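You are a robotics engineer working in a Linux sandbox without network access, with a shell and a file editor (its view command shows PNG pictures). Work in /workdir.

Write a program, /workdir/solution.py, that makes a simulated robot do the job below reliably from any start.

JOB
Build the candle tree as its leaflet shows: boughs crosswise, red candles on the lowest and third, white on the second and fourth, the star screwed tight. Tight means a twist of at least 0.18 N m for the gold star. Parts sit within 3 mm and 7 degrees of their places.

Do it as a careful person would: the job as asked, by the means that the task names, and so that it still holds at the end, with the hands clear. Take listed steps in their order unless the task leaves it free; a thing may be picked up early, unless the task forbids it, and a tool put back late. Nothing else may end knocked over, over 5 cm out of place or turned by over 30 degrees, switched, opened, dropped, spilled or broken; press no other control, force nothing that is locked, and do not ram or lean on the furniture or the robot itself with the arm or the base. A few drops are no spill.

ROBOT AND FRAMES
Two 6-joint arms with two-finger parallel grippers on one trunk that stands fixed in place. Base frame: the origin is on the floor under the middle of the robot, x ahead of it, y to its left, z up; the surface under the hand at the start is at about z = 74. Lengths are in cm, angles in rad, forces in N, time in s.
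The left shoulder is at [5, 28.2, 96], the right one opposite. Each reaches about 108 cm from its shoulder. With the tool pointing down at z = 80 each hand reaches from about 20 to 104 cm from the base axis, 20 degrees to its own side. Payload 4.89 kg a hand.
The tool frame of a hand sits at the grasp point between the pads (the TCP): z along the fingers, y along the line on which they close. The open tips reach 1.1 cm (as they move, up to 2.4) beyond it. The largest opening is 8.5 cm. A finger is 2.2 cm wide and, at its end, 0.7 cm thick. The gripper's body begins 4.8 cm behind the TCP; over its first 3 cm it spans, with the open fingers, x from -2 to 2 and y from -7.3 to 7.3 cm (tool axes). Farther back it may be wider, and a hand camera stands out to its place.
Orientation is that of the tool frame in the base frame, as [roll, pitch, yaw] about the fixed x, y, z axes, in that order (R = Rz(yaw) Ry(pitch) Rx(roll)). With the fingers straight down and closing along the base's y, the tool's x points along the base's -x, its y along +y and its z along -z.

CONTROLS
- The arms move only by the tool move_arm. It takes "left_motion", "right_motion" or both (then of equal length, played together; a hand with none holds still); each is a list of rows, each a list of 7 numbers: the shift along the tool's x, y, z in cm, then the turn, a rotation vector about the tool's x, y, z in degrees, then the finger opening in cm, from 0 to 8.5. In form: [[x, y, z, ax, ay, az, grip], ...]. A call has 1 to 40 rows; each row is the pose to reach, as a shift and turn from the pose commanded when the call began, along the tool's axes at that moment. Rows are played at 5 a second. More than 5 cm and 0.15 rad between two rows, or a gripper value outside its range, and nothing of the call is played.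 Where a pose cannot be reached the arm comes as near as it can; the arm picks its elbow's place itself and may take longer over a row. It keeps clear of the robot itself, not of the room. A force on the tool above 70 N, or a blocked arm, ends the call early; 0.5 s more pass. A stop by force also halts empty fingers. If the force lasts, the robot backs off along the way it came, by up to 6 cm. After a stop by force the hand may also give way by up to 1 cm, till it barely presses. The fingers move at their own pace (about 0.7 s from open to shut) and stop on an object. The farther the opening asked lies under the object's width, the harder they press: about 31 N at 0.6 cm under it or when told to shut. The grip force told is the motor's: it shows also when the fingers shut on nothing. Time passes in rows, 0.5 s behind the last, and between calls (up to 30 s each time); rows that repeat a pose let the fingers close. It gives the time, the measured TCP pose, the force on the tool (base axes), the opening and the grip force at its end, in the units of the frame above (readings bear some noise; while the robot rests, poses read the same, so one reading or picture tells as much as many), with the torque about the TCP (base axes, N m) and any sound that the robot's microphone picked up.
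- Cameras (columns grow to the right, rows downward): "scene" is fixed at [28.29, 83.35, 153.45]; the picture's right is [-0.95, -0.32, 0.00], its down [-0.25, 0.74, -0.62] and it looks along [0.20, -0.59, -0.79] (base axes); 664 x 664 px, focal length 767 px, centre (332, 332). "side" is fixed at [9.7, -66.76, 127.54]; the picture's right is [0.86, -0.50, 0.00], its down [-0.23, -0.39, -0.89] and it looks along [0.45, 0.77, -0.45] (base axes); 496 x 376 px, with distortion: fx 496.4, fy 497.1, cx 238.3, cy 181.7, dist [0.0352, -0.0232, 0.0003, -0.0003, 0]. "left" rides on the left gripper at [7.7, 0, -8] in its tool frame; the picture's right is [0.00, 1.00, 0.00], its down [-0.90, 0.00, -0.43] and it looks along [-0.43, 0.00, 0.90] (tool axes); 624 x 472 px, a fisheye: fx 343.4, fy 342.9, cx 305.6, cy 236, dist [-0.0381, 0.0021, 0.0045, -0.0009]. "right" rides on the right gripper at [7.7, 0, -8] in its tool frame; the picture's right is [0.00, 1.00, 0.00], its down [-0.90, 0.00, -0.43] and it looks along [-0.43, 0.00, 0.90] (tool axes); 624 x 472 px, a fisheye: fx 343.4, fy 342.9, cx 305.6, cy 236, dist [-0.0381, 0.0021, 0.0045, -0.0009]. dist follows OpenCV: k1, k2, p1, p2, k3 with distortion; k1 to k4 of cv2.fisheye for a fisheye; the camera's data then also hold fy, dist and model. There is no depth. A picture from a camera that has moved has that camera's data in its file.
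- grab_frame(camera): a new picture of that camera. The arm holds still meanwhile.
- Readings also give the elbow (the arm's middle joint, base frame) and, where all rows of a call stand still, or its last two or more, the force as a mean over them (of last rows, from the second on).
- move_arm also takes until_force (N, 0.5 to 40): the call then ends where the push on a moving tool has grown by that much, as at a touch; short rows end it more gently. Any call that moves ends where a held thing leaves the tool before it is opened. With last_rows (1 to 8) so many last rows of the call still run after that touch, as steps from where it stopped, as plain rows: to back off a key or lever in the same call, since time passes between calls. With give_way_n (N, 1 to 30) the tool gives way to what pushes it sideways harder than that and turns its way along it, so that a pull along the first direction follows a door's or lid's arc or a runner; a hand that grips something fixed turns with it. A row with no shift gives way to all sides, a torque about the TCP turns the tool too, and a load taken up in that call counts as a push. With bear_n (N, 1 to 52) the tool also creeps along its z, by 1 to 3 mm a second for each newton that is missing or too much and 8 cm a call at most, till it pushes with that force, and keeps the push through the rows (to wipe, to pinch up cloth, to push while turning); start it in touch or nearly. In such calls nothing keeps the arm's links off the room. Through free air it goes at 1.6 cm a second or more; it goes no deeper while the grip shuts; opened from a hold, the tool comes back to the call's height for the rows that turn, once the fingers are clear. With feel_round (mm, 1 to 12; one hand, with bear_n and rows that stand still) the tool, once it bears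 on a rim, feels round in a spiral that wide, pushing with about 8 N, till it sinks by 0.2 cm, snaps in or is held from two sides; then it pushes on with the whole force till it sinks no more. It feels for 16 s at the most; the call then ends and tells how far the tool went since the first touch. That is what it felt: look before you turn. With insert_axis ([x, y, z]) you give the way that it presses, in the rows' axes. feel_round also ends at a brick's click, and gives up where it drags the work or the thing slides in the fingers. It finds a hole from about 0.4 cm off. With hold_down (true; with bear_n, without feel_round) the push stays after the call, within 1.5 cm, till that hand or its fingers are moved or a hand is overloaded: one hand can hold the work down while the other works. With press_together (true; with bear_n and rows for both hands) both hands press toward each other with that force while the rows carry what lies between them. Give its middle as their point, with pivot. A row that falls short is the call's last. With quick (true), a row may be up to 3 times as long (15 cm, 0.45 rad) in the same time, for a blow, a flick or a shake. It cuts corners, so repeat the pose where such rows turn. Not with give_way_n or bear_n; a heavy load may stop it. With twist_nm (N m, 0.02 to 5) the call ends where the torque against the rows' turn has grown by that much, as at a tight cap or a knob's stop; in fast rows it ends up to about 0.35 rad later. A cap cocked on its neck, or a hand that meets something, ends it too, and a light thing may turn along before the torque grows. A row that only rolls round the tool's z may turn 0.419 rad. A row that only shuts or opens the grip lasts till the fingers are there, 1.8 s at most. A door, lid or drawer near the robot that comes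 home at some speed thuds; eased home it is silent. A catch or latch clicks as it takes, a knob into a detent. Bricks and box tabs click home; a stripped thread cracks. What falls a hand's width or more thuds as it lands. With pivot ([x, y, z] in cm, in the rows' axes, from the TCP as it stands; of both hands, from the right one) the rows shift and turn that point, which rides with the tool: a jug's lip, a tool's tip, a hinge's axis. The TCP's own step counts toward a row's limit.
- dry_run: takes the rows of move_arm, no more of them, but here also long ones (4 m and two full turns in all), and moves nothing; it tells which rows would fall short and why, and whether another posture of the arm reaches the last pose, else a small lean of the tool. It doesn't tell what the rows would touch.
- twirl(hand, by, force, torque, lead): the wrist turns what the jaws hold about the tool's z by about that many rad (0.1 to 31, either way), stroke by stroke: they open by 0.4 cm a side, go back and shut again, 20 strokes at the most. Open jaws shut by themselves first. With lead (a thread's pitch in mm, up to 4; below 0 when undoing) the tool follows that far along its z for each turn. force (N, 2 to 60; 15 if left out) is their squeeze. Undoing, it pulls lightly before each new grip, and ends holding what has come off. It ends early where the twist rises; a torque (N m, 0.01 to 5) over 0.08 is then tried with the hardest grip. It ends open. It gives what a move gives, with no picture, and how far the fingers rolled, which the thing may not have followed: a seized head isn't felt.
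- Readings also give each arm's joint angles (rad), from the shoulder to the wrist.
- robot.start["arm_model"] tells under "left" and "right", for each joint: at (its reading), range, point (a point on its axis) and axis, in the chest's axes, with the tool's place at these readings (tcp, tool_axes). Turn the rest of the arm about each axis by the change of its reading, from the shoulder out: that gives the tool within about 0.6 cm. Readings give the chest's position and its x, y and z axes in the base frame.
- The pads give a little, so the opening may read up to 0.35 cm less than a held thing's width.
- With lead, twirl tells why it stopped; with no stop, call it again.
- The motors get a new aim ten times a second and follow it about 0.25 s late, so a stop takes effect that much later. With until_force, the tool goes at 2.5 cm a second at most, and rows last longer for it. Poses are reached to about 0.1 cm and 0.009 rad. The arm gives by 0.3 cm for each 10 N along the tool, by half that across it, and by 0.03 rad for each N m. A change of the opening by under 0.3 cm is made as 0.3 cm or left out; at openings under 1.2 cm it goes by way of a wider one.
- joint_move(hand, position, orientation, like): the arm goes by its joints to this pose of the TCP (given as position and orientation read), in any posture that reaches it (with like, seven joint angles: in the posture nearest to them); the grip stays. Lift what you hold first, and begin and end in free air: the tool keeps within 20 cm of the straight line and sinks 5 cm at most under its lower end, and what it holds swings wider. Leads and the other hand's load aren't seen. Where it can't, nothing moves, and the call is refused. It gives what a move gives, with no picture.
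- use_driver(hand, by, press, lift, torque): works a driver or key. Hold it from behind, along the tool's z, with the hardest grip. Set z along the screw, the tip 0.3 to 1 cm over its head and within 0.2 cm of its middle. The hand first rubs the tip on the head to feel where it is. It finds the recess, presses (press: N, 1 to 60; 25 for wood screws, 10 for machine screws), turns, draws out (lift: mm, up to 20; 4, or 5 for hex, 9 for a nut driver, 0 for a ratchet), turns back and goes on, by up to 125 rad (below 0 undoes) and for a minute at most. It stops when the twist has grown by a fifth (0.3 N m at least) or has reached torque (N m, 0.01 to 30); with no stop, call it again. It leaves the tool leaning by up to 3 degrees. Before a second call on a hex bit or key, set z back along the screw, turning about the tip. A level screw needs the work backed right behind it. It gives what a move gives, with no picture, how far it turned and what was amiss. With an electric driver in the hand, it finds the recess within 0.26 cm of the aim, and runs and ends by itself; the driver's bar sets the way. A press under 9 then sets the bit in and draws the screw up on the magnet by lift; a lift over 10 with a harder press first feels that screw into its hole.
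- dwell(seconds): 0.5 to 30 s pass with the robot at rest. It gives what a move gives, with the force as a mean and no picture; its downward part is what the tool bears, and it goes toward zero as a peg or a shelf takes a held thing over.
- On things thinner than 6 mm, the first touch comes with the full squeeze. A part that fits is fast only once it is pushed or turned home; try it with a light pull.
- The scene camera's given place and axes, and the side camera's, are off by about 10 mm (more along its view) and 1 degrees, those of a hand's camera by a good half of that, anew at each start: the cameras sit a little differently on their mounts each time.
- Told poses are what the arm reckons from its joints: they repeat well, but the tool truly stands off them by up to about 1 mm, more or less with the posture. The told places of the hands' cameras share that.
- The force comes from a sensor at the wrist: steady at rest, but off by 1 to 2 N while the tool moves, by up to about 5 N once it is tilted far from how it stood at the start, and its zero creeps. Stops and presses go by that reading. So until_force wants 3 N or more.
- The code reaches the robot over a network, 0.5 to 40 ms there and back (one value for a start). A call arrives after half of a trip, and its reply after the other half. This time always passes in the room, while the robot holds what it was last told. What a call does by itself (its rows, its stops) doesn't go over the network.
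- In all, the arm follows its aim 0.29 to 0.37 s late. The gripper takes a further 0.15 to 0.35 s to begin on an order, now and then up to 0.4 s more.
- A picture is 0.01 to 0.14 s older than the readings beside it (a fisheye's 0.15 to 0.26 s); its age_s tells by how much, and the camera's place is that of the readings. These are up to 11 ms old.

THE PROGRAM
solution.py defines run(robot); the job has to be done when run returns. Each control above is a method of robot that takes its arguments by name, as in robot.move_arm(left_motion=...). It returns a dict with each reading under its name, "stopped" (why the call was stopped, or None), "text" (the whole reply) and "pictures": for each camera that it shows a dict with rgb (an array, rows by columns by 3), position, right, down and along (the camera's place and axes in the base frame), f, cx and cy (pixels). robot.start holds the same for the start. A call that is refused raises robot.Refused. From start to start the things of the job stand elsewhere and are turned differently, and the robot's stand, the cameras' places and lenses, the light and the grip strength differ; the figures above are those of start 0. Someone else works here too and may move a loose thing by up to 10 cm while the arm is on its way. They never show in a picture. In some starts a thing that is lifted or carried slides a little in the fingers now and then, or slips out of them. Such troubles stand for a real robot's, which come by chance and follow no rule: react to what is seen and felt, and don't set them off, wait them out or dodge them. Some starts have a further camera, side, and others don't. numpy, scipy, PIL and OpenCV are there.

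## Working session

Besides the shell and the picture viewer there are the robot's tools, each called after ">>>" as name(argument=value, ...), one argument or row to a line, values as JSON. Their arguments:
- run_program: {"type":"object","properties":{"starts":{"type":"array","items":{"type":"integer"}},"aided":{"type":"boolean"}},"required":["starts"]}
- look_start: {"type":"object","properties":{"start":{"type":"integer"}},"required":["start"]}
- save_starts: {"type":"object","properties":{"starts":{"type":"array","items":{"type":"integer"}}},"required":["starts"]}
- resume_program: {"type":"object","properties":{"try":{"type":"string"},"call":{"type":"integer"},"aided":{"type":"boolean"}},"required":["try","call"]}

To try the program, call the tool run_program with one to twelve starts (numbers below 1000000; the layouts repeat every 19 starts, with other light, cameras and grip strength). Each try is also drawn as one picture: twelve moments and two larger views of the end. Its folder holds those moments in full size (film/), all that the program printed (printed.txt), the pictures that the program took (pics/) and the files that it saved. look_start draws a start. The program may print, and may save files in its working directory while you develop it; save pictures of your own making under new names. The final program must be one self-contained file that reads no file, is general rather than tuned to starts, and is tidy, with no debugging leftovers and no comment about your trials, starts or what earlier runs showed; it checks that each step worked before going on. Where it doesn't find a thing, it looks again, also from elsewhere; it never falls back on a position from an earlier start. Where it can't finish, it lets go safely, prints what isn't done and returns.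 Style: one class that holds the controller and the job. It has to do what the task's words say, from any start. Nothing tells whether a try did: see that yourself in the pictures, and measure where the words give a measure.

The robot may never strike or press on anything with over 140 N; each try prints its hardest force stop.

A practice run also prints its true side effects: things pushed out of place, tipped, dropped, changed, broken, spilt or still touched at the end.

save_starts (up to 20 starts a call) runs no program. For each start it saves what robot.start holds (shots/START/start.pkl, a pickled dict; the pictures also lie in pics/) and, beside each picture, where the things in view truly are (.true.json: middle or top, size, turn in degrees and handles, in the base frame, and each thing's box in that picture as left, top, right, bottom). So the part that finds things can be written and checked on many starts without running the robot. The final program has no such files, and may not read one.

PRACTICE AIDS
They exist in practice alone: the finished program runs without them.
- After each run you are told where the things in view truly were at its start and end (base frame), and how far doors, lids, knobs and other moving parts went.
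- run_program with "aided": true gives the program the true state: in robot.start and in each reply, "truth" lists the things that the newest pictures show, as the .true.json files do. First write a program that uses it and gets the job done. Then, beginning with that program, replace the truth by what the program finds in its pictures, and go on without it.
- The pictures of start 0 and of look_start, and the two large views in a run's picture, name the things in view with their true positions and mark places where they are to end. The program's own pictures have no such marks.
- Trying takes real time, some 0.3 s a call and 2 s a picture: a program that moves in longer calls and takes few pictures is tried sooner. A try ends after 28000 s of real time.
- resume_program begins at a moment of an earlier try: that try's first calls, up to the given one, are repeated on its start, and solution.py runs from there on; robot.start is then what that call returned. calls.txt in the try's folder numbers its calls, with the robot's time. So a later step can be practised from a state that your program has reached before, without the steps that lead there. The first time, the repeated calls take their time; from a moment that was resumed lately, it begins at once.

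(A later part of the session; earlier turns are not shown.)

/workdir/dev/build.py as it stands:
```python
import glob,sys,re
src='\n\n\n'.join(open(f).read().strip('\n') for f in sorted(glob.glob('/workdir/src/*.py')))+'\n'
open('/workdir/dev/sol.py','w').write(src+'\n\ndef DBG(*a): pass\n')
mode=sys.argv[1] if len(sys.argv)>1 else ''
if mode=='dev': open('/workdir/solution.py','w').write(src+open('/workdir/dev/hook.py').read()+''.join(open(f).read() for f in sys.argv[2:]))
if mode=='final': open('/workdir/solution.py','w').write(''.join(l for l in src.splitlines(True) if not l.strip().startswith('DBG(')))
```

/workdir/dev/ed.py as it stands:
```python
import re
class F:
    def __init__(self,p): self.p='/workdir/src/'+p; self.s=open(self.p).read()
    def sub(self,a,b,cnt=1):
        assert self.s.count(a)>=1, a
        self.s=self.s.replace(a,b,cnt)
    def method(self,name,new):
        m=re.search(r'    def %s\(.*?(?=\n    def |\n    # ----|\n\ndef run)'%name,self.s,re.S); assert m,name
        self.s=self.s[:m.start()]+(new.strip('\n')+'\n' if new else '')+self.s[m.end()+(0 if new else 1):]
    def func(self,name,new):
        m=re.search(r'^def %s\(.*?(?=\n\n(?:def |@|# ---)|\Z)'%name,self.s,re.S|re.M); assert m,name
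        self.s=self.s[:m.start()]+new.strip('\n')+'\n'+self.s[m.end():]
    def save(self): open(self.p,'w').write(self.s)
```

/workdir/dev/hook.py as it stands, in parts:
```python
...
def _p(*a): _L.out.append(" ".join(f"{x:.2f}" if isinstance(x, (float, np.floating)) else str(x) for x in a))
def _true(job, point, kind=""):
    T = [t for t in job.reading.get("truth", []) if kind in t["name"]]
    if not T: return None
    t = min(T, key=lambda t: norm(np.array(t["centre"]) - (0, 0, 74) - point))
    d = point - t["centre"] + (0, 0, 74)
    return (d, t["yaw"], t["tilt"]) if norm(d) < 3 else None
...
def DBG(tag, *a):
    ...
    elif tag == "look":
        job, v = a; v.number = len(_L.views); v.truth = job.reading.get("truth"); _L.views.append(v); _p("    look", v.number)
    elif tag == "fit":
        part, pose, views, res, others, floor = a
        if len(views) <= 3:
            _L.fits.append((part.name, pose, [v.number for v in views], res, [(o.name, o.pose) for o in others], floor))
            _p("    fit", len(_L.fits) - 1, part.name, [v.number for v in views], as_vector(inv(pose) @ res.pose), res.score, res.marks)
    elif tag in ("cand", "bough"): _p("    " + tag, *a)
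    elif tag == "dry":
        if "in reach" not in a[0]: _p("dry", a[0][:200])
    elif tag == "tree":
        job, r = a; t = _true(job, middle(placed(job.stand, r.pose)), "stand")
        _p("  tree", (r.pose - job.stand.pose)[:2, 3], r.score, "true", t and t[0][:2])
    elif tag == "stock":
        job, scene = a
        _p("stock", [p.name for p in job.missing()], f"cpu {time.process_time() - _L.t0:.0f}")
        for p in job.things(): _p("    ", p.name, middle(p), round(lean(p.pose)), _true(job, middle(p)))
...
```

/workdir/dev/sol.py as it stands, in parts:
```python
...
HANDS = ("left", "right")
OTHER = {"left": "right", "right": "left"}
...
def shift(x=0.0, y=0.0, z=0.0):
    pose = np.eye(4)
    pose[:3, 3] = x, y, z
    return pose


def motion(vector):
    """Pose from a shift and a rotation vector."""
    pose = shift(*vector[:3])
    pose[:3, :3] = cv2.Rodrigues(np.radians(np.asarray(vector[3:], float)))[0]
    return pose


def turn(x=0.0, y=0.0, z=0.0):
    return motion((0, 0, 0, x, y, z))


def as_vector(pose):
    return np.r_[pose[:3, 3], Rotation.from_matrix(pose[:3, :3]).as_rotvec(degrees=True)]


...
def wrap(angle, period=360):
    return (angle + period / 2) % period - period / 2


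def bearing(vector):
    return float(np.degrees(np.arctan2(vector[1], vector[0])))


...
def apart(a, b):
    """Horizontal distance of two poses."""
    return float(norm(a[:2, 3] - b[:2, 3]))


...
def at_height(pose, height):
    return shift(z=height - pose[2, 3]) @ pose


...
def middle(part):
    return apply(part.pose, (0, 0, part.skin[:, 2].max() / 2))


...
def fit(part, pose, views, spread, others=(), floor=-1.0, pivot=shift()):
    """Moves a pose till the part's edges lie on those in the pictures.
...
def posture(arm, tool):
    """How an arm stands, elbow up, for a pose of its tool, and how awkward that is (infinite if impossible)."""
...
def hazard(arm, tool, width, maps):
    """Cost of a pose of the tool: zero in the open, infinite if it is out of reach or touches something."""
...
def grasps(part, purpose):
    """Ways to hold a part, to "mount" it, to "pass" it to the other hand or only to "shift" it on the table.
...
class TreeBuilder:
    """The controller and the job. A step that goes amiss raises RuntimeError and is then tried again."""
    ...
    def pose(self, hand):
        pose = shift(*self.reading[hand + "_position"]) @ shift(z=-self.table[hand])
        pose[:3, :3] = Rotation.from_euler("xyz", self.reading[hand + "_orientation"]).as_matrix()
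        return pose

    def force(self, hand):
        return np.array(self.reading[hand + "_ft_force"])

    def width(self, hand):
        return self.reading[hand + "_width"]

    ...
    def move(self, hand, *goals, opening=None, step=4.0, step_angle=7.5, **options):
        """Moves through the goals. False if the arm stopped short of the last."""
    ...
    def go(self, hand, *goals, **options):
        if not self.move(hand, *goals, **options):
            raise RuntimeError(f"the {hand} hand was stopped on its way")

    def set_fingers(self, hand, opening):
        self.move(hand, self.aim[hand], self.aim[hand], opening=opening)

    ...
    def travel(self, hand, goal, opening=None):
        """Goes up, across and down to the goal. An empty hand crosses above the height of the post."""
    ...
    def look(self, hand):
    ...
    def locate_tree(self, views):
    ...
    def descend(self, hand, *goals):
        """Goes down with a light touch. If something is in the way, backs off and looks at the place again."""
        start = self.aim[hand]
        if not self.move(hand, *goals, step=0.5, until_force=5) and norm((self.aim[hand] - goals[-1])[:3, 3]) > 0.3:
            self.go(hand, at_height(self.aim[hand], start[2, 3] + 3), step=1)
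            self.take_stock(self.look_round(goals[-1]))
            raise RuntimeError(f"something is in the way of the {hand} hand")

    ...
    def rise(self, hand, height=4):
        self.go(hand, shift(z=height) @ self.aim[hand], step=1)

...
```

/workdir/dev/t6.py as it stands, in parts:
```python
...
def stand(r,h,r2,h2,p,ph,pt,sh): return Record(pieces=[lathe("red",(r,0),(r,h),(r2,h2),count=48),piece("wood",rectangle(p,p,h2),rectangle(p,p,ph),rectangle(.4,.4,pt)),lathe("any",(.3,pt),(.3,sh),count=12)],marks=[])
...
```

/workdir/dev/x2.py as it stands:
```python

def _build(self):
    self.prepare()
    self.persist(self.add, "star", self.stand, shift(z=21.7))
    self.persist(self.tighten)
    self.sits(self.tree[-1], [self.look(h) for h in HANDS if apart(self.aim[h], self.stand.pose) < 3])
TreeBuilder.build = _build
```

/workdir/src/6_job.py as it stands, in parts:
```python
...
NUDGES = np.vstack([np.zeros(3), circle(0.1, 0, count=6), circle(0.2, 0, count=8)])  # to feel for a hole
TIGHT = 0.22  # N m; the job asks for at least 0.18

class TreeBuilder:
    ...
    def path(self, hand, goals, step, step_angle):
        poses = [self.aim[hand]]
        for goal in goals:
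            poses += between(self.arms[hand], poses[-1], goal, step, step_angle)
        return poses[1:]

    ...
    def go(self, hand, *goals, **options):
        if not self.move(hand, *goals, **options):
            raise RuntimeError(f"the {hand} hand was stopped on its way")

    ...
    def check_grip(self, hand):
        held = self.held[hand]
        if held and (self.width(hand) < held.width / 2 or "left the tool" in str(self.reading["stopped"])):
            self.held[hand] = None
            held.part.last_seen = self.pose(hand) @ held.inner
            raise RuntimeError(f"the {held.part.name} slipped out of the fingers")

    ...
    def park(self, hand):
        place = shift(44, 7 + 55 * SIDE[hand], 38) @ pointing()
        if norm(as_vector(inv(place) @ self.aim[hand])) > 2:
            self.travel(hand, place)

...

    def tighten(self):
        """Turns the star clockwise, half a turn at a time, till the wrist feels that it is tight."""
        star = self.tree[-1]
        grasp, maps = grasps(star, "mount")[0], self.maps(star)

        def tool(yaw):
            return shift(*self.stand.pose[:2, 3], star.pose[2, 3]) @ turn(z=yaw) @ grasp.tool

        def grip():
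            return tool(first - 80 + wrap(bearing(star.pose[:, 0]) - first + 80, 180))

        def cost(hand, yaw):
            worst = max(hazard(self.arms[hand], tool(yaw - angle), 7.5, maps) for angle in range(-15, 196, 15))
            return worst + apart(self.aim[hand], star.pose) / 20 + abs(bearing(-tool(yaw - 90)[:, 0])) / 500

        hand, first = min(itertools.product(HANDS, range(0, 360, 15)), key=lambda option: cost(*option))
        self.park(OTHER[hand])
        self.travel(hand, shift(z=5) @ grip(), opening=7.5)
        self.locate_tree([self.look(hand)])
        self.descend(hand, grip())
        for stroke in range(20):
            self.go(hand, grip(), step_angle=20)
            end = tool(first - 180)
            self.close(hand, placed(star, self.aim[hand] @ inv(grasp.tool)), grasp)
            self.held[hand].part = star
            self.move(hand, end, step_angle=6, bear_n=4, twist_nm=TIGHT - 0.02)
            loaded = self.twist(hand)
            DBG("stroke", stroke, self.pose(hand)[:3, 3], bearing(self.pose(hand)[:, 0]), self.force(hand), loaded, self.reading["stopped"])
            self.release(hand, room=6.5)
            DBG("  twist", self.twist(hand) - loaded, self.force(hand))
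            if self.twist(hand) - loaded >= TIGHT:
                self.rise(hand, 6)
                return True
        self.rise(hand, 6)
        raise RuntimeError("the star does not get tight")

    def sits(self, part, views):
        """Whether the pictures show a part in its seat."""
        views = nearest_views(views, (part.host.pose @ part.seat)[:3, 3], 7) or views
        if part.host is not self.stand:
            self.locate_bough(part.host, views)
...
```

View /workdir/dev/o.png

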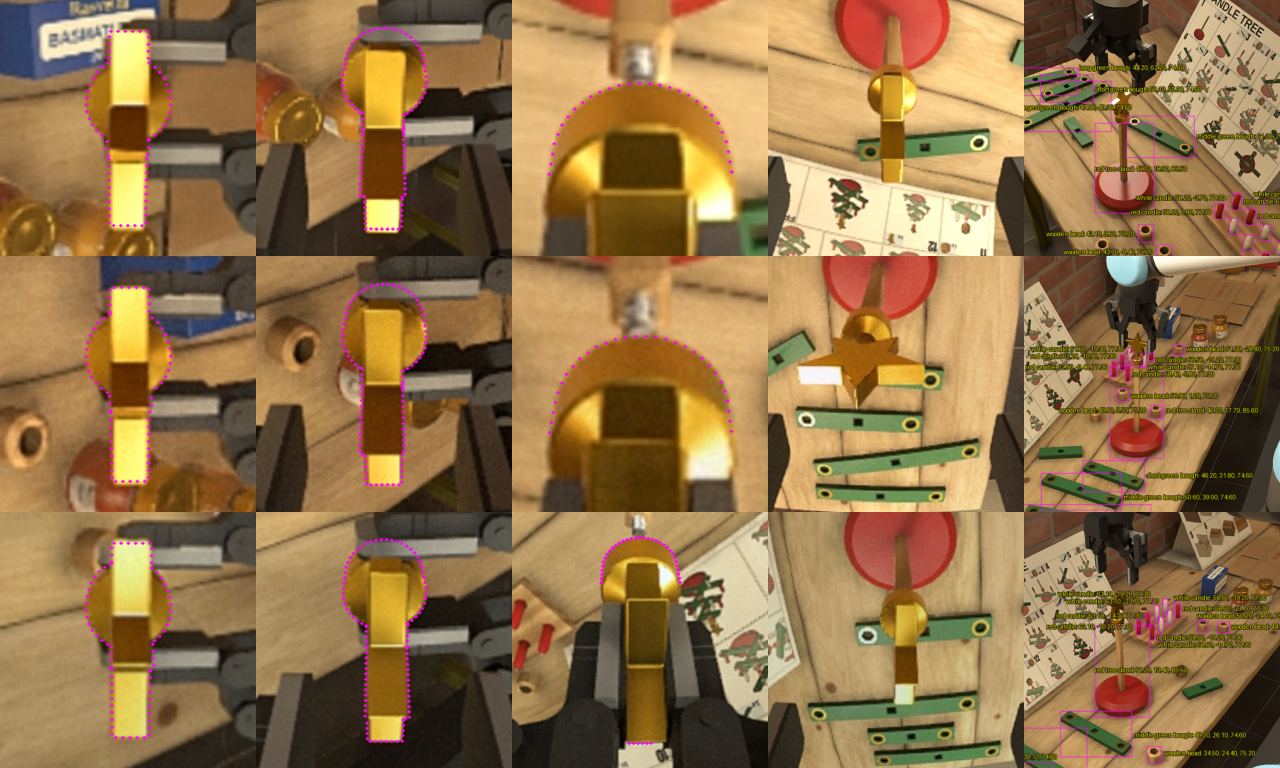

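```bash
cd /workdir && ls runs/012_start*/snap*; awk '/^ADDED/{p=1} p' runs/012_start2/log.txt | sed 's/array//g' | tr -s ' ' | cut -c1-110 | sed -n '2,16p'; cat > dev/x3.py <<'EOF'

def _tighten(self):
    star = self.tree[-1]; grasp = grasps(star, "mount")[0]; hand = "left"
    def tool(yaw): return shift(*self.stand.pose[:2, 3], 22.1) @ turn(z=yaw) @ grasp.tool
    def say(tag):
        t = [t for t in self.reading["truth"] if "stand" in t["name"]][0]
        _p("X", tag, self.pose(hand)[:3, 3], self.force(hand), self.reading[hand + "_ft_torque"], self.width(hand), t["centre"], t["yaw"], t["tilt"])
    first = 0
    def grip(): return tool(first - 80 + wrap(bearing(star.pose[:, 0]) - first + 80, 180))
    self.travel(hand, shift(z=5) @ grip(), opening=7.5); self.locate_tree([self.look(hand)]); self.descend(hand, grip()); say("down")
    for k, opt in enumerate([dict(bear_n=4)] * 2 + [{}] * 3):
        self.set_fingers(hand, 0); say("shut")
        if k: self.move(hand, tool(first - 90), step_angle=6, twist_nm=0.2, **opt); say("half")
        self.move(hand, tool(first - 180), step_angle=6, twist_nm=0.2, **opt); say("end")
        self.set_fingers(hand, 7.5); say("open")
        self.go(hand, tool(first), step_angle=20)
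    self.rise(hand, 6)
    return True
TreeBuilder.tighten = _tighten
EOF
python dev/resume.py runs/012_start2/snap1_*.pkl dev/x2.py dev/x3.py
```

```text
runs/012_start1/snap1_125.pkl
runs/012_start2/snap1_119.pkl
runs/012_start3/snap1_119.pkl
runs/012_start4/snap1_119.pkl
 mv l t208 [46. 18.05 32.63] e [ 0.03 0.01 -0.03 -0.09 0. -0. ] F [-0.8, -0.3, 0.4] w 7.55 
 look 33
 fit 17 stand [33] [-0.03 -0. 0. -0. 0. -0. ] 0.92 0.00
 tree [-0.03 -0.01] 0.92 true [0.07 0.14]
 mv l t212 [45.97 18.04 27.63] e [-0.02 -0.03 -0.02 -0.09 0. -0. ] F [-0.1, -0.8, 1.2] w 7.55 
 mv l t212 [45.97 18.04 27.63] e [-0.01 -0.03 -0.03 0.02 -0. -0. ] F [-0.1, -0.9, 1.2] w 7.55 
 mv l t215 [45.97 18.03 27.64] e [-0.01 -0.07 -0.01 0.02 -0. -0. ] F [0.4, -3.0, 0.6] w 0.99 
closed star None [ 0.4 -3. 0.6] 43.90
 mv l t219 [45.97 18.04 27.63] e [-0.05 -0.03 -0.02 -0.02 -0.4 -0.3 ] F [0.0, -3.0, 2.6] w 0.99 
stroke 0 [45.94 17.99 27.65] 90.30 [ 0. -3. 2.6] 0.04 None
 mv l t221 [45.96 18.03 27.64] e [ 0.02 -0.02 0.14 0.04 -0.11 0.18] F [-0.2, -0.2, 0.3] w 7.52 
 twist -0.03 [-0.2 -0.2 0.3]
 mv l t223 [45.97 18.04 27.64] e [-0.01 0.01 0.05 0.03 -0. -0.43] F [-0.4, -0.7, 0.3] w 7.52 
 mv l t225 [45.97 18.04 27.63] e [-0.01 0.06 0.06 -0.1 -0. 0.23] F [-2.1, -0.1, 0.2] w 0.99 
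closed star None [-2.1 -0.1 0.2] 44.10
```

>>> resume_program(
  try="012_start2",
  call=119,
  aided=true,
)

```text
start 2: the program ran to its end; ended at 284 s after 31 calls; force stops 0; side effects: none; picture: runs/013_start2/film.png
truly, at the start (base frame, cm): red tree stand middle [46.0, 18.0, 85.5], turned -168.0 degrees; longest green bough middle [45.4, 46.7, 74.6], turned 9.0 degrees; red candle middle [58.4, -5.8, 77.3], turned 82.0 degrees; red candle middle [62.2, -10.9, 77.3], turned 82.0 degrees; wooden bead middle [56.9, 1.2, 75.2], turned 28.0 degrees; long green bough middle [48.0, 54.8, 74.6], turned -2.0 degrees; white candle middle [57.1, -14.7, 77.3], turned 82.0 degrees; white candle middle [61.0, -19.8, 77.3], turned 82.0 degrees; wooden bead middle [45.8, 5.5, 75.2], turned 53.0 degrees; middle green bough middle [50.6, 39.0, 74.6], turned -3.0 degrees; red candle middle [56.5, -19.2, 77.3], turned 82.0 degrees; red candle middle [62.9, -6.4, 77.3], turned 82.0 degrees; wooden bead middle [51.0, -28.8, 75.2], turned -136.0 degrees; short green bough middle [46.2, 31.8, 74.6], turned 175.0 degrees; white candle middle [57.8, -10.2, 77.3], turned 82.0 degrees; white candle middle [61.6, -15.3, 77.3], turned 82.0 degrees
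truly, at the end (base frame, cm): red tree stand middle [45.9, 17.4, 85.5], turned -3.0 degrees; longest green bough middle [45.4, 46.7, 74.6], turned 9.0 degrees; red candle middle [58.4, -5.8, 77.3], turned 82.0 degrees; red candle middle [62.2, -10.9, 77.3], turned 82.0 degrees; wooden bead middle [56.9, 1.2, 75.2], turned 28.0 degrees; long green bough middle [48.0, 54.8, 74.6], turned -2.0 degrees; white candle middle [57.1, -14.7, 77.3], turned 82.0 degrees; white candle middle [61.0, -19.8, 77.3], turned 82.0 degrees; wooden bead middle [45.8, 5.5, 75.2], turned 53.0 degrees; middle green bough middle [50.6, 39.0, 74.6], turned -3.0 degrees; red candle middle [56.5, -19.2, 77.3], turned 82.0 degrees; red candle middle [62.9, -6.4, 77.3], turned 82.0 degrees; wooden bead middle [51.0, -28.8, 75.2], turned -136.0 degrees; short green bough middle [46.2, 31.8, 74.6], turned 175.0 degrees; white candle middle [57.8, -10.2, 77.3], turned 82.0 degrees; white candle middle [61.6, -15.3, 77.3], turned 82.0 degrees
```

```bash
cd /workdir; grep '^X' runs/013*/log.txt | tr -s ' '
```

```text
X down [46.01 18.03 27.63] [-0.1 0. 1. ] [0.02, -0.01, 0.02] 7.55 [45.9, 17.9, 85.5] -168.00 0
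X shut [46. 17.99 27.64] [ 0.2 -2.9 1.2] [0.06, -0.05, 0.01] 0.99 [45.9, 18.0, 85.6] -168.00 0
X end [45.94 18.04 27.62] [-0.7 -4.2 3.7] [0.13, 0.06, 0.03] 0.99 [45.9, 18.0, 85.6] -168.00 0
X open [45.9 17.95 27.61] [ 0.2 -0.1 1.1] [0.03, 0.04, 0.01] 7.52 [45.9, 17.9, 85.5] -168.00 0
X shut [45.92 18.08 27.47] [-1.6 0.1 0.5] [-0.01, 0.01, -0.02] 0.99 [45.9, 17.9, 85.5] -168.00 0
X half [46.01 17.99 27.42] [ 0.4 -4.1 3.2] [0.17, 0.01, 0.03] 0.99 [45.9, 18.0, 85.6] -168.00 0
X end [45.93 17.95 27.44] [-2.4 -3.7 5.1] [-0.24, 0.25, 0.04] 0.99 [45.9, 18.0, 85.6] -169.00 0
X open [45.89 17.86 27.42] [0.5 0.2 0.7] [0.0, 0.07, 0.01] 7.52 [45.8, 18.0, 85.5] -169.00 0
X shut [45.92 18.28 27.4 ] [-2.4 0.1 -0.2] [0.02, 0.06, -0.01] 0.99 [45.9, 18.0, 85.6] -169.00 0
X half [45.96 18.06 27.35] [-1. 0.2 -3.5] [0.06, -0.06, 0.01] 0.99 [45.7, 18.1, 85.5] -174.00 0
X end [45.98 18.04 27.39] [-0.1 -0.3 -7.7] [0.05, 0.03, 0.01] 0.99 [46.0, 18.4, 85.6] 133.00 0
X open [45.99 18.03 27.42] [-0.3 0.3 0.3] [-0.02, -0.04, 0.01] 7.52 [46.0, 18.4, 85.5] 133.00 0
X shut [46.01 18.04 27.92] [ 2.7 -0.2 -0.2] [0.09, -0.03, 0.0] 0.99 [46.0, 18.4, 85.6] 133.00 0
X half [45.91 18.15 27.95] [-3.4 3.4 8.5] [0.33, 0.19, 0.04] 0.99 [46.1, 18.3, 85.6] 133.00 1
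X end [46.07 18.16 27.98] [ 0.4 6.8 17.7] [0.42, 0.09, 0.03] 0.99 [46.1, 18.2, 85.7] 132.00 1
X open [46.12 18.21 27.95] [-0.1 -0.3 -0.2] [0.05, 0.0, 0.0] 7.55 [46.1, 18.4, 85.5] 132.00 0
X shut [45.95 17.86 26.99] [ 3.1 -0.2 0.3] [0.0, 0.0, 0.0] 0.99 [46.0, 18.4, 85.6] 132.00 0
X half [45.95 18.01 27.25] [ -0.3 -0.2 -10.8] [0.04, -0.03, -0.01] 0.99 [46.5, 17.9, 85.9] 85.00 0
X end [45.94 18.06 27.52] [ 0. 0.1 -11.4] [0.09, 0.01, 0.0] 0.99 [45.9, 17.4, 86.2] -3.00 0
X open [45.91 18.02 27.5 ] [-0.1 0.2 0.8] [-0.02, -0.01, -0.01] 7.55 [45.9, 17.4, 85.5] -3.00 0
```

```bash
cd /workdir && grep 'mv l' runs/013*/log.txt | tr -s ' ' | sed -n '4,27p' | cut -c7-100
```

```text
t218 [45.96 18.04 27.6 ] e [-0. -0.02 -0.02 0.03 -0.29 0.22] F [-0.7, -4.2, 3.7] w 0.99 
t220 [45.95 18.04 27.61] e [-0.09 -0.05 -0.01 -0.1 -0.04 0.11] F [0.2, -0.1, 1.1] w 7.52 
t223 [45.96 18.04 27.6 ] e [-0.05 0.03 0.12 0.09 -0.11 -0.16] F [0.0, 0.3, 0.2] w 7.52 
t225 [45.95 18.06 27.53] e [-0.02 0.03 0.05 0.07 -0.09 -0.06] F [-1.6, 0.1, 0.5] w 0.99 
t228 [45.96 18.04 27.6 ] e [-0.05 -0.05 0.18 0.21 -0.23 -0.09] F [0.4, -4.1, 3.2] w 0.99 
t232 [45.96 18.04 27.6 ] e [-0.09 -0.03 0.16 0.09 -0.29 -0.07] F [-2.4, -3.7, 5.1] w 0.99 
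t235 [45.95 18. 27.49] e [-0.13 -0.06 0.07 0.07 -0.04 -0.05] F [0.5, 0.2, 0.7] w 7.52 
t237 [45.96 18.04 27.6 ] e [-0.21 -0.03 0.2 -0.03 -0.23 0.01] F [-0.4, -0.5, 0.6] w 7.52 
t239 [45.97 18.2 27.45] e [-0.07 0.05 0.05 -0.08 -0.17 0.01] F [-2.4, 0.1, -0.2] w 0.99 
t243 [45.96 18.04 27.6 ] e [-0. 0.02 0.25 -0.03 -0.23 -0.03] F [-1.0, 0.2, -3.5] w 0.99 
t247 [45.96 18.04 27.6 ] e [-0. 0.02 0.21 -0.21 0.17 -0.07] F [-0.1, -0.3, -7.7] w 0.99 
t249 [45.96 18.04 27.44] e [-0.01 0.03 0.02 -0.15 -0.04 0.01] F [-0.3, 0.3, 0.3] w 7.52 
t252 [45.96 18.04 27.6 ] e [ 0.01 0.01 -0.33 0.03 -0.11 -0.22] F [0.0, 0.0, -0.4] w 7.52 
t254 [45.96 18.04 27.89] e [ 0. -0.05 -0.03 0.01 -0.09 -0.05] F [2.7, -0.2, -0.2] w 0.99 
t258 [45.96 18.04 27.6 ] e [ 0.05 0.11 -0.35 -0.32 0.17 0.21] F [-3.4, 3.4, 8.5] w 0.99 
t261 [45.96 18.04 27.6 ] e [ 0.12 0.11 -0.38 -0.09 0.74 -0.07] F [0.4, 6.8, 17.7] w 0.99 
t264 [46.02 18.11 27.94] e [ 0.1 0.1 -0.01 0.06 -0.23 0.01] F [-0.1, -0.3, -0.2] w 7.55 
t266 [45.96 18.04 27.6 ] e [ 0.19 0.14 0.58 -0.03 0.63 -0.1 ] F [-0.4, 0.2, 0.9] w 7.55 
t268 [45.87 17.9 27.07] e [ 0.03 -0.08 0.08 0.1 0.22 0.04] F [3.1, -0.2, 0.3] w 0.99 
t272 [45.96 18.04 27.6 ] e [ 0.01 -0.03 0.35 0.21 0.4 0.09] F [-0.3, -0.2, -10.8] w 0.99 
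t276 [45.96 18.04 27.6 ] e [ 0.02 -0.02 0.08 0.09 -0. -0.01] F [0.0, 0.1, -11.4] w 0.99 
t278 [45.95 18.05 27.57] e [-0.03 -0.04 0.07 -0.11 0.11 -0.12] F [-0.1, 0.2, 0.8] w 7.55 
t281 [45.96 18.04 27.6 ] e [ 0.04 0.04 -0.31 -0.09 0. -0.33] F [-0.1, 0.2, 0.6] w 7.55 
t283 [45.95 18.03 33.87] e [ 0. 0.05 -0.07 -0.07 -0. 0.12] F [0.3, -0.3, -0.5] w 7.55 
```

```bash
cd /workdir && python - <<'EOF'
import sys; sys.path.insert(0,'/workdir/dev')
from ed import F
f=F('6_job.py')
f.method('move','''
    def move(self, hand, *goals, opening=None, step=4.0, step_angle=7.5, free=False, **options):
        """Moves through the goals. False if the arm stopped short of the last.

        Rows count from the commanded pose, the aim. As the arm gives under load, a reading
        corrects the aim only in free air and after a stop."""
        if opening is not None:
            self.opening[hand] = opening
        poses = self.path(hand, goals, step, step_angle)
        while poses:
            rows = list(itertools.takewhile(lambda row: norm(row[3:6]) < 200, self.rows(hand, poses[:40])))
            self.reading = self.robot.move_arm(**{hand + "_motion": rows}, **options)
            self.aim[hand], poses = poses[len(rows) - 1], poses[len(rows):]
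            error = as_vector(inv(self.aim[hand]) @ self.pose(hand))
            DBG("move", self, hand, self.aim[hand], error, options)
            stopped = self.reading["stopped"] or norm(error[:3]) > 1 or norm(error[3:]) > 4
            if free or stopped:
                self.aim[hand] = self.aim[hand] @ motion(error - 0.75 * np.clip(error, -SCATTER, SCATTER))
            self.check_grip(hand)
            if stopped:
                return False
        return True
''')
f.sub("if not self.move(hand, *goals, **options):","if not self.move(hand, *goals, free=True, **options):")
f.sub("TIGHT = 0.22","SCATTER = np.repeat((0.06, 0.3), 3)  # of the poses that an arm reaches\nTIGHT = 0.22")
f.method('tighten','''
    def tighten(self):
        """Turns the star clockwise, half a turn at a time, till the wrist feels that it is tight."""
        star = self.tree[-1]
        grasp, maps, offset = grasps(star, "mount")[0], self.maps(star), np.zeros(2)

        def tool(yaw):
            return shift(*(self.stand.pose[:2, 3] + offset), star.pose[2, 3]) @ turn(z=yaw) @ grasp.tool

        def cost(hand, yaw):
            worst = max(hazard(self.arms[hand], tool(yaw + angle), 8, maps) for angle in range(-15, 196, 15))
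            return worst + apart(self.aim[hand], star.pose) / 20 + abs(bearing(-tool(yaw + 90)[:, 0])) / 500

        hand, last = min(itertools.product(HANDS, range(0, 360, 15)), key=lambda option: cost(*option))
        self.park(OTHER[hand])
        self.travel(hand, shift(z=6) @ tool(last + 90), opening=8)
        views = [self.look(hand)]
        self.locate_tree(views)
        fits = [fit(star, star.pose @ turn(z=yaw), views, (0.1, 0.1, 0.2, 1, 1, 10)) for yaw in range(0, 180, 15)]
        yaw = bearing(max(fits, key=lambda result: result.score).pose[:, 0])
        DBG("staryaw", yaw, bearing(star.pose[:, 0]), [round(result.score, 2) for result in fits])
        for stroke in range(20):
            first = tool(last + 10 + (yaw - last - 10) % 180)
            self.go(hand, at_height(first, self.aim[hand][2, 3]), step_angle=15)
            self.descend(hand, first)
            self.set_fingers(hand, 0)
            if abs(self.width(hand) - grasp.width) < 0.4:
                self.move(hand, tool(last), step_angle=6, bear_n=7, twist_nm=TIGHT - 0.02)
            push, twist = self.force(hand), self.twist(hand)
            DBG("stroke", stroke, self.pose(hand)[:3, 3], bearing(self.pose(hand)[:, 0]), push, twist, self.reading["stopped"])
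            yaw, gripped = bearing((self.pose(hand) @ inv(grasp.tool))[:, 0]), abs(self.width(hand) - grasp.width) < 0.4
            self.set_fingers(hand, 8)
            offset += 0.015 * np.clip(push - self.force(hand), -4, 4)[:2]
            DBG("  twist", self.twist(hand) - twist, offset, self)
            tight = self.twist(hand) - twist >= TIGHT
            if tight or not gripped:
                break
        star.pose = shift(*star.pose[:3, 3]) @ turn(z=yaw)
        self.rise(hand, 6)
        if not (gripped and tight):
            raise RuntimeError("the star is not tight")
        return True
''')
f.save()
s=open('/workdir/dev/hook.py').read()
s=s.replace('''    elif tag == "dry":''','''    elif tag == "  twist": _p(tag, *a[:2], _true(a[2], middle(a[2].stand), "stand"))
    elif tag == "dry":''')
open('/workdir/dev/hook.py','w').write(s)
EOF
cat > dev/x3.py <<'EOF'

_t = TreeBuilder.tighten
def _tighten(self):
    _t(self); hand = min(HANDS, key=lambda h: apart(self.aim[h], self.stand.pose))
    self.go(hand, shift(z=-6) @ self.aim[hand], step=0.5)
    if posture(self.arms[hand], self.aim[hand]).twist < 0: self.go(hand, self.aim[hand] @ turn(z=-90), self.aim[hand] @ turn(z=-180))
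    self.set_fingers(hand, 0); base = self.twist(hand)
    for k in range(8):
        self.move(hand, self.aim[hand] @ turn(z=8), step_angle=2, bear_n=7)
        _p("X", k, base - self.twist(hand), self.force(hand), _true(self, middle(self.stand), "stand"))
    self.set_fingers(hand, 8); self.rise(hand, 6)
    return True
TreeBuilder.tighten = _tighten
EOF
python dev/resume.py runs/012_start3/snap1_*.pkl dev/x2.py dev/x3.py
```

```text
(no output)
```

>>> resume_program(
  try="012_start3",
  call=119,
  aided=true,
)

```text
start 3: the program ran to its end; ended at 375 s after 64 calls; force stops 0; side effects: none; picture: runs/014_start3/film.png
truly, at the start (base frame, cm): red tree stand middle [51.3, 13.0, 85.5], turned 138.0 degrees; longest green bough middle [54.8, 39.1, 74.6], turned 1.0 degrees; red candle middle [58.6, -10.2, 77.3], turned 90.0 degrees; red candle middle [63.1, -14.7, 77.3], turned 90.0 degrees; wooden bead middle [34.5, 24.4, 75.2], turned 115.0 degrees; long green bough middle [47.9, 50.9, 74.6], turned -1.0 degrees; white candle middle [58.6, -19.2, 77.3], turned 90.0 degrees; white candle middle [63.1, -23.7, 77.3], turned 90.0 degrees; wooden bead middle [50.2, -24.1, 75.2], turned -123.0 degrees; middle green bough middle [49.2, 26.1, 74.6], turned -1.0 degrees; red candle middle [58.6, -23.7, 77.3], turned 90.0 degrees; red candle middle [63.1, -10.2, 77.3], turned 90.0 degrees; wooden bead middle [44.9, -26.7, 75.2], turned 2.0 degrees; short green bough middle [52.2, 45.1, 74.6], turned 0.0 degrees; white candle middle [58.6, -14.7, 77.3], turned 90.0 degrees; white candle middle [63.1, -19.2, 77.3], turned 90.0 degrees
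truly, at the end (base frame, cm): red tree stand middle [51.3, 12.9, 85.5], turned 83.0 degrees; longest green bough middle [54.8, 39.1, 74.6], turned 1.0 degrees; red candle middle [58.6, -10.2, 77.3], turned 90.0 degrees; red candle middle [63.1, -14.7, 77.3], turned 90.0 degrees; wooden bead middle [34.5, 24.4, 75.2], turned 115.0 degrees; long green bough middle [47.9, 50.9, 74.6], turned -1.0 degrees; white candle middle [58.6, -19.2, 77.3], turned 90.0 degrees; white candle middle [63.1, -23.7, 77.3], turned 90.0 degrees; wooden bead middle [50.2, -24.1, 75.2], turned -123.0 degrees; middle green bough middle [49.2, 26.1, 74.6], turned -1.0 degrees; red candle middle [58.6, -23.7, 77.3], turned 90.0 degrees; red candle middle [63.1, -10.2, 77.3], turned 90.0 degrees; wooden bead middle [44.9, -26.7, 75.2], turned 2.0 degrees; short green bough middle [52.2, 45.1, 74.6], turned 0.0 degrees; white candle middle [58.6, -14.7, 77.3], turned 90.0 degrees; white candle middle [63.1, -19.2, 77.3], turned 90.0 degrees
```

```bash
cd /workdir; sed 's/array//g' runs/014*/log.txt | grep '^stroke\|^  twist\|^staryaw\|^X\|^sits\|HEARD' | cut -c1-100 | tr -s ' ' | sed 's/stopped in row/S/' | awk '/^stroke/{printf "%s",$0; next}{print}'
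```

```text
staryaw 49.83 -130.20 [0.95, 0.95, 0.93, 0.46, 0.43, 0.45, 0.42, 0.35, 0.95, 0.95, 0.95, 0.95]
stroke 0 [51.33 13.02 27.77] 90.24 [-0.5 -0.2 5.6] 0.03 None twist -0.05 [-0.01 0. ] (([-0.04, 0.01, 0.05]), 138.0, 0)
stroke 1 [51.3 12.91 27.6 ] 90.01 [ 2.6 -3.6 7.5] 0.02 None twist -0.03 [ 0.02 -0.04] (([-0.04, 0.01, 0.05]), 138.0, 0)
stroke 2 [51.29 12.94 27.62] 90.13 [ 0.8 -2.1 7.4] 0.04 None twist -0.03 [ 0.04 -0.07] (([-0.04, 0.01, 0.05]), 138.0, 0)
stroke 3 [51.32 13.02 27.68] 90.01 [-1.3 -0.3 5. ] 0.03 None twist -0.04 [ 0.02 -0.07] (([-0.04, 0.01, 0.05]), 138.0, 0)
stroke 4 [51.31 12.94 27.7 ] 90.01 [-0.8 0.3 7.8] 0.04 None twist -0.03 [ 0.01 -0.07] (([-0.04, 0.01, 0.05]), 138.0, 0)
stroke 5 [51.31 12.98 27.66] 90.18 [-0.3 -0.5 5.4] 0.03 None twist -0.03 [ 0.01 -0.06] (([-0.04, 0.11, 0.05]), 138.0, 0)
stroke 6 [51.32 12.95 27.61] 89.90 [-0.8 0.5 7.5] 0.02 None twist -0.03 [-0. -0.06] (([-0.04, 0.11, 0.05]), 138.0, 0)
stroke 7 [51.33 12.9 27.67] 90.18 [ 1.7 -2.2 5. ] 0.01 None twist -0.03 [ 0.03 -0.09] (([-0.04, 0.11, 0.05]), 138.0, 0)
stroke 8 [51.34 12.97 27.64] 146.39 [-0.2 -0.5 1.1] -0.23 S 22 (left hand): the torque twist 0.23 [ 0.03 -0.09] (([-0.14, 0.11, 0.05]), 137.0, 0)
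X 0 -0.30 [-1.1 0.2 7.5] (([-0.14, 0.11, 0.05]), 137.0, 0)
X 1 -0.54 [-1.4 0.2 7.9] (([-0.14, 0.11, 0.05]), 131.0, 0)
X 2 -0.56 [-0.6 -0.6 8.4] (([-0.14, 0.11, 0.05]), 123.0, 0)
X 3 -0.62 [-1.1 -0.7 5.9] (([-0.14, 0.11, 0.05]), 116.0, 0)
X 4 -0.69 [-1. -2.1 8.6] (([-0.14, 0.11, 0.05]), 108.0, 0)
X 5 -0.59 [-0.4 -2.7 8.6] (([-0.04, 0.11, 0.05]), 100.0, 0)
X 6 -0.33 [-0.1 -0.1 5.8] (([-0.04, 0.11, 0.05]), 91.0, 0)
X 7 -0.38 [-1.1 -0.5 7.1] (([-0.04, 0.11, 0.05]), 83.0, 0)
sits star [ 0.01 0.01 -0.12 3.26 -0.39 -0.55] 0.35 0.00
```

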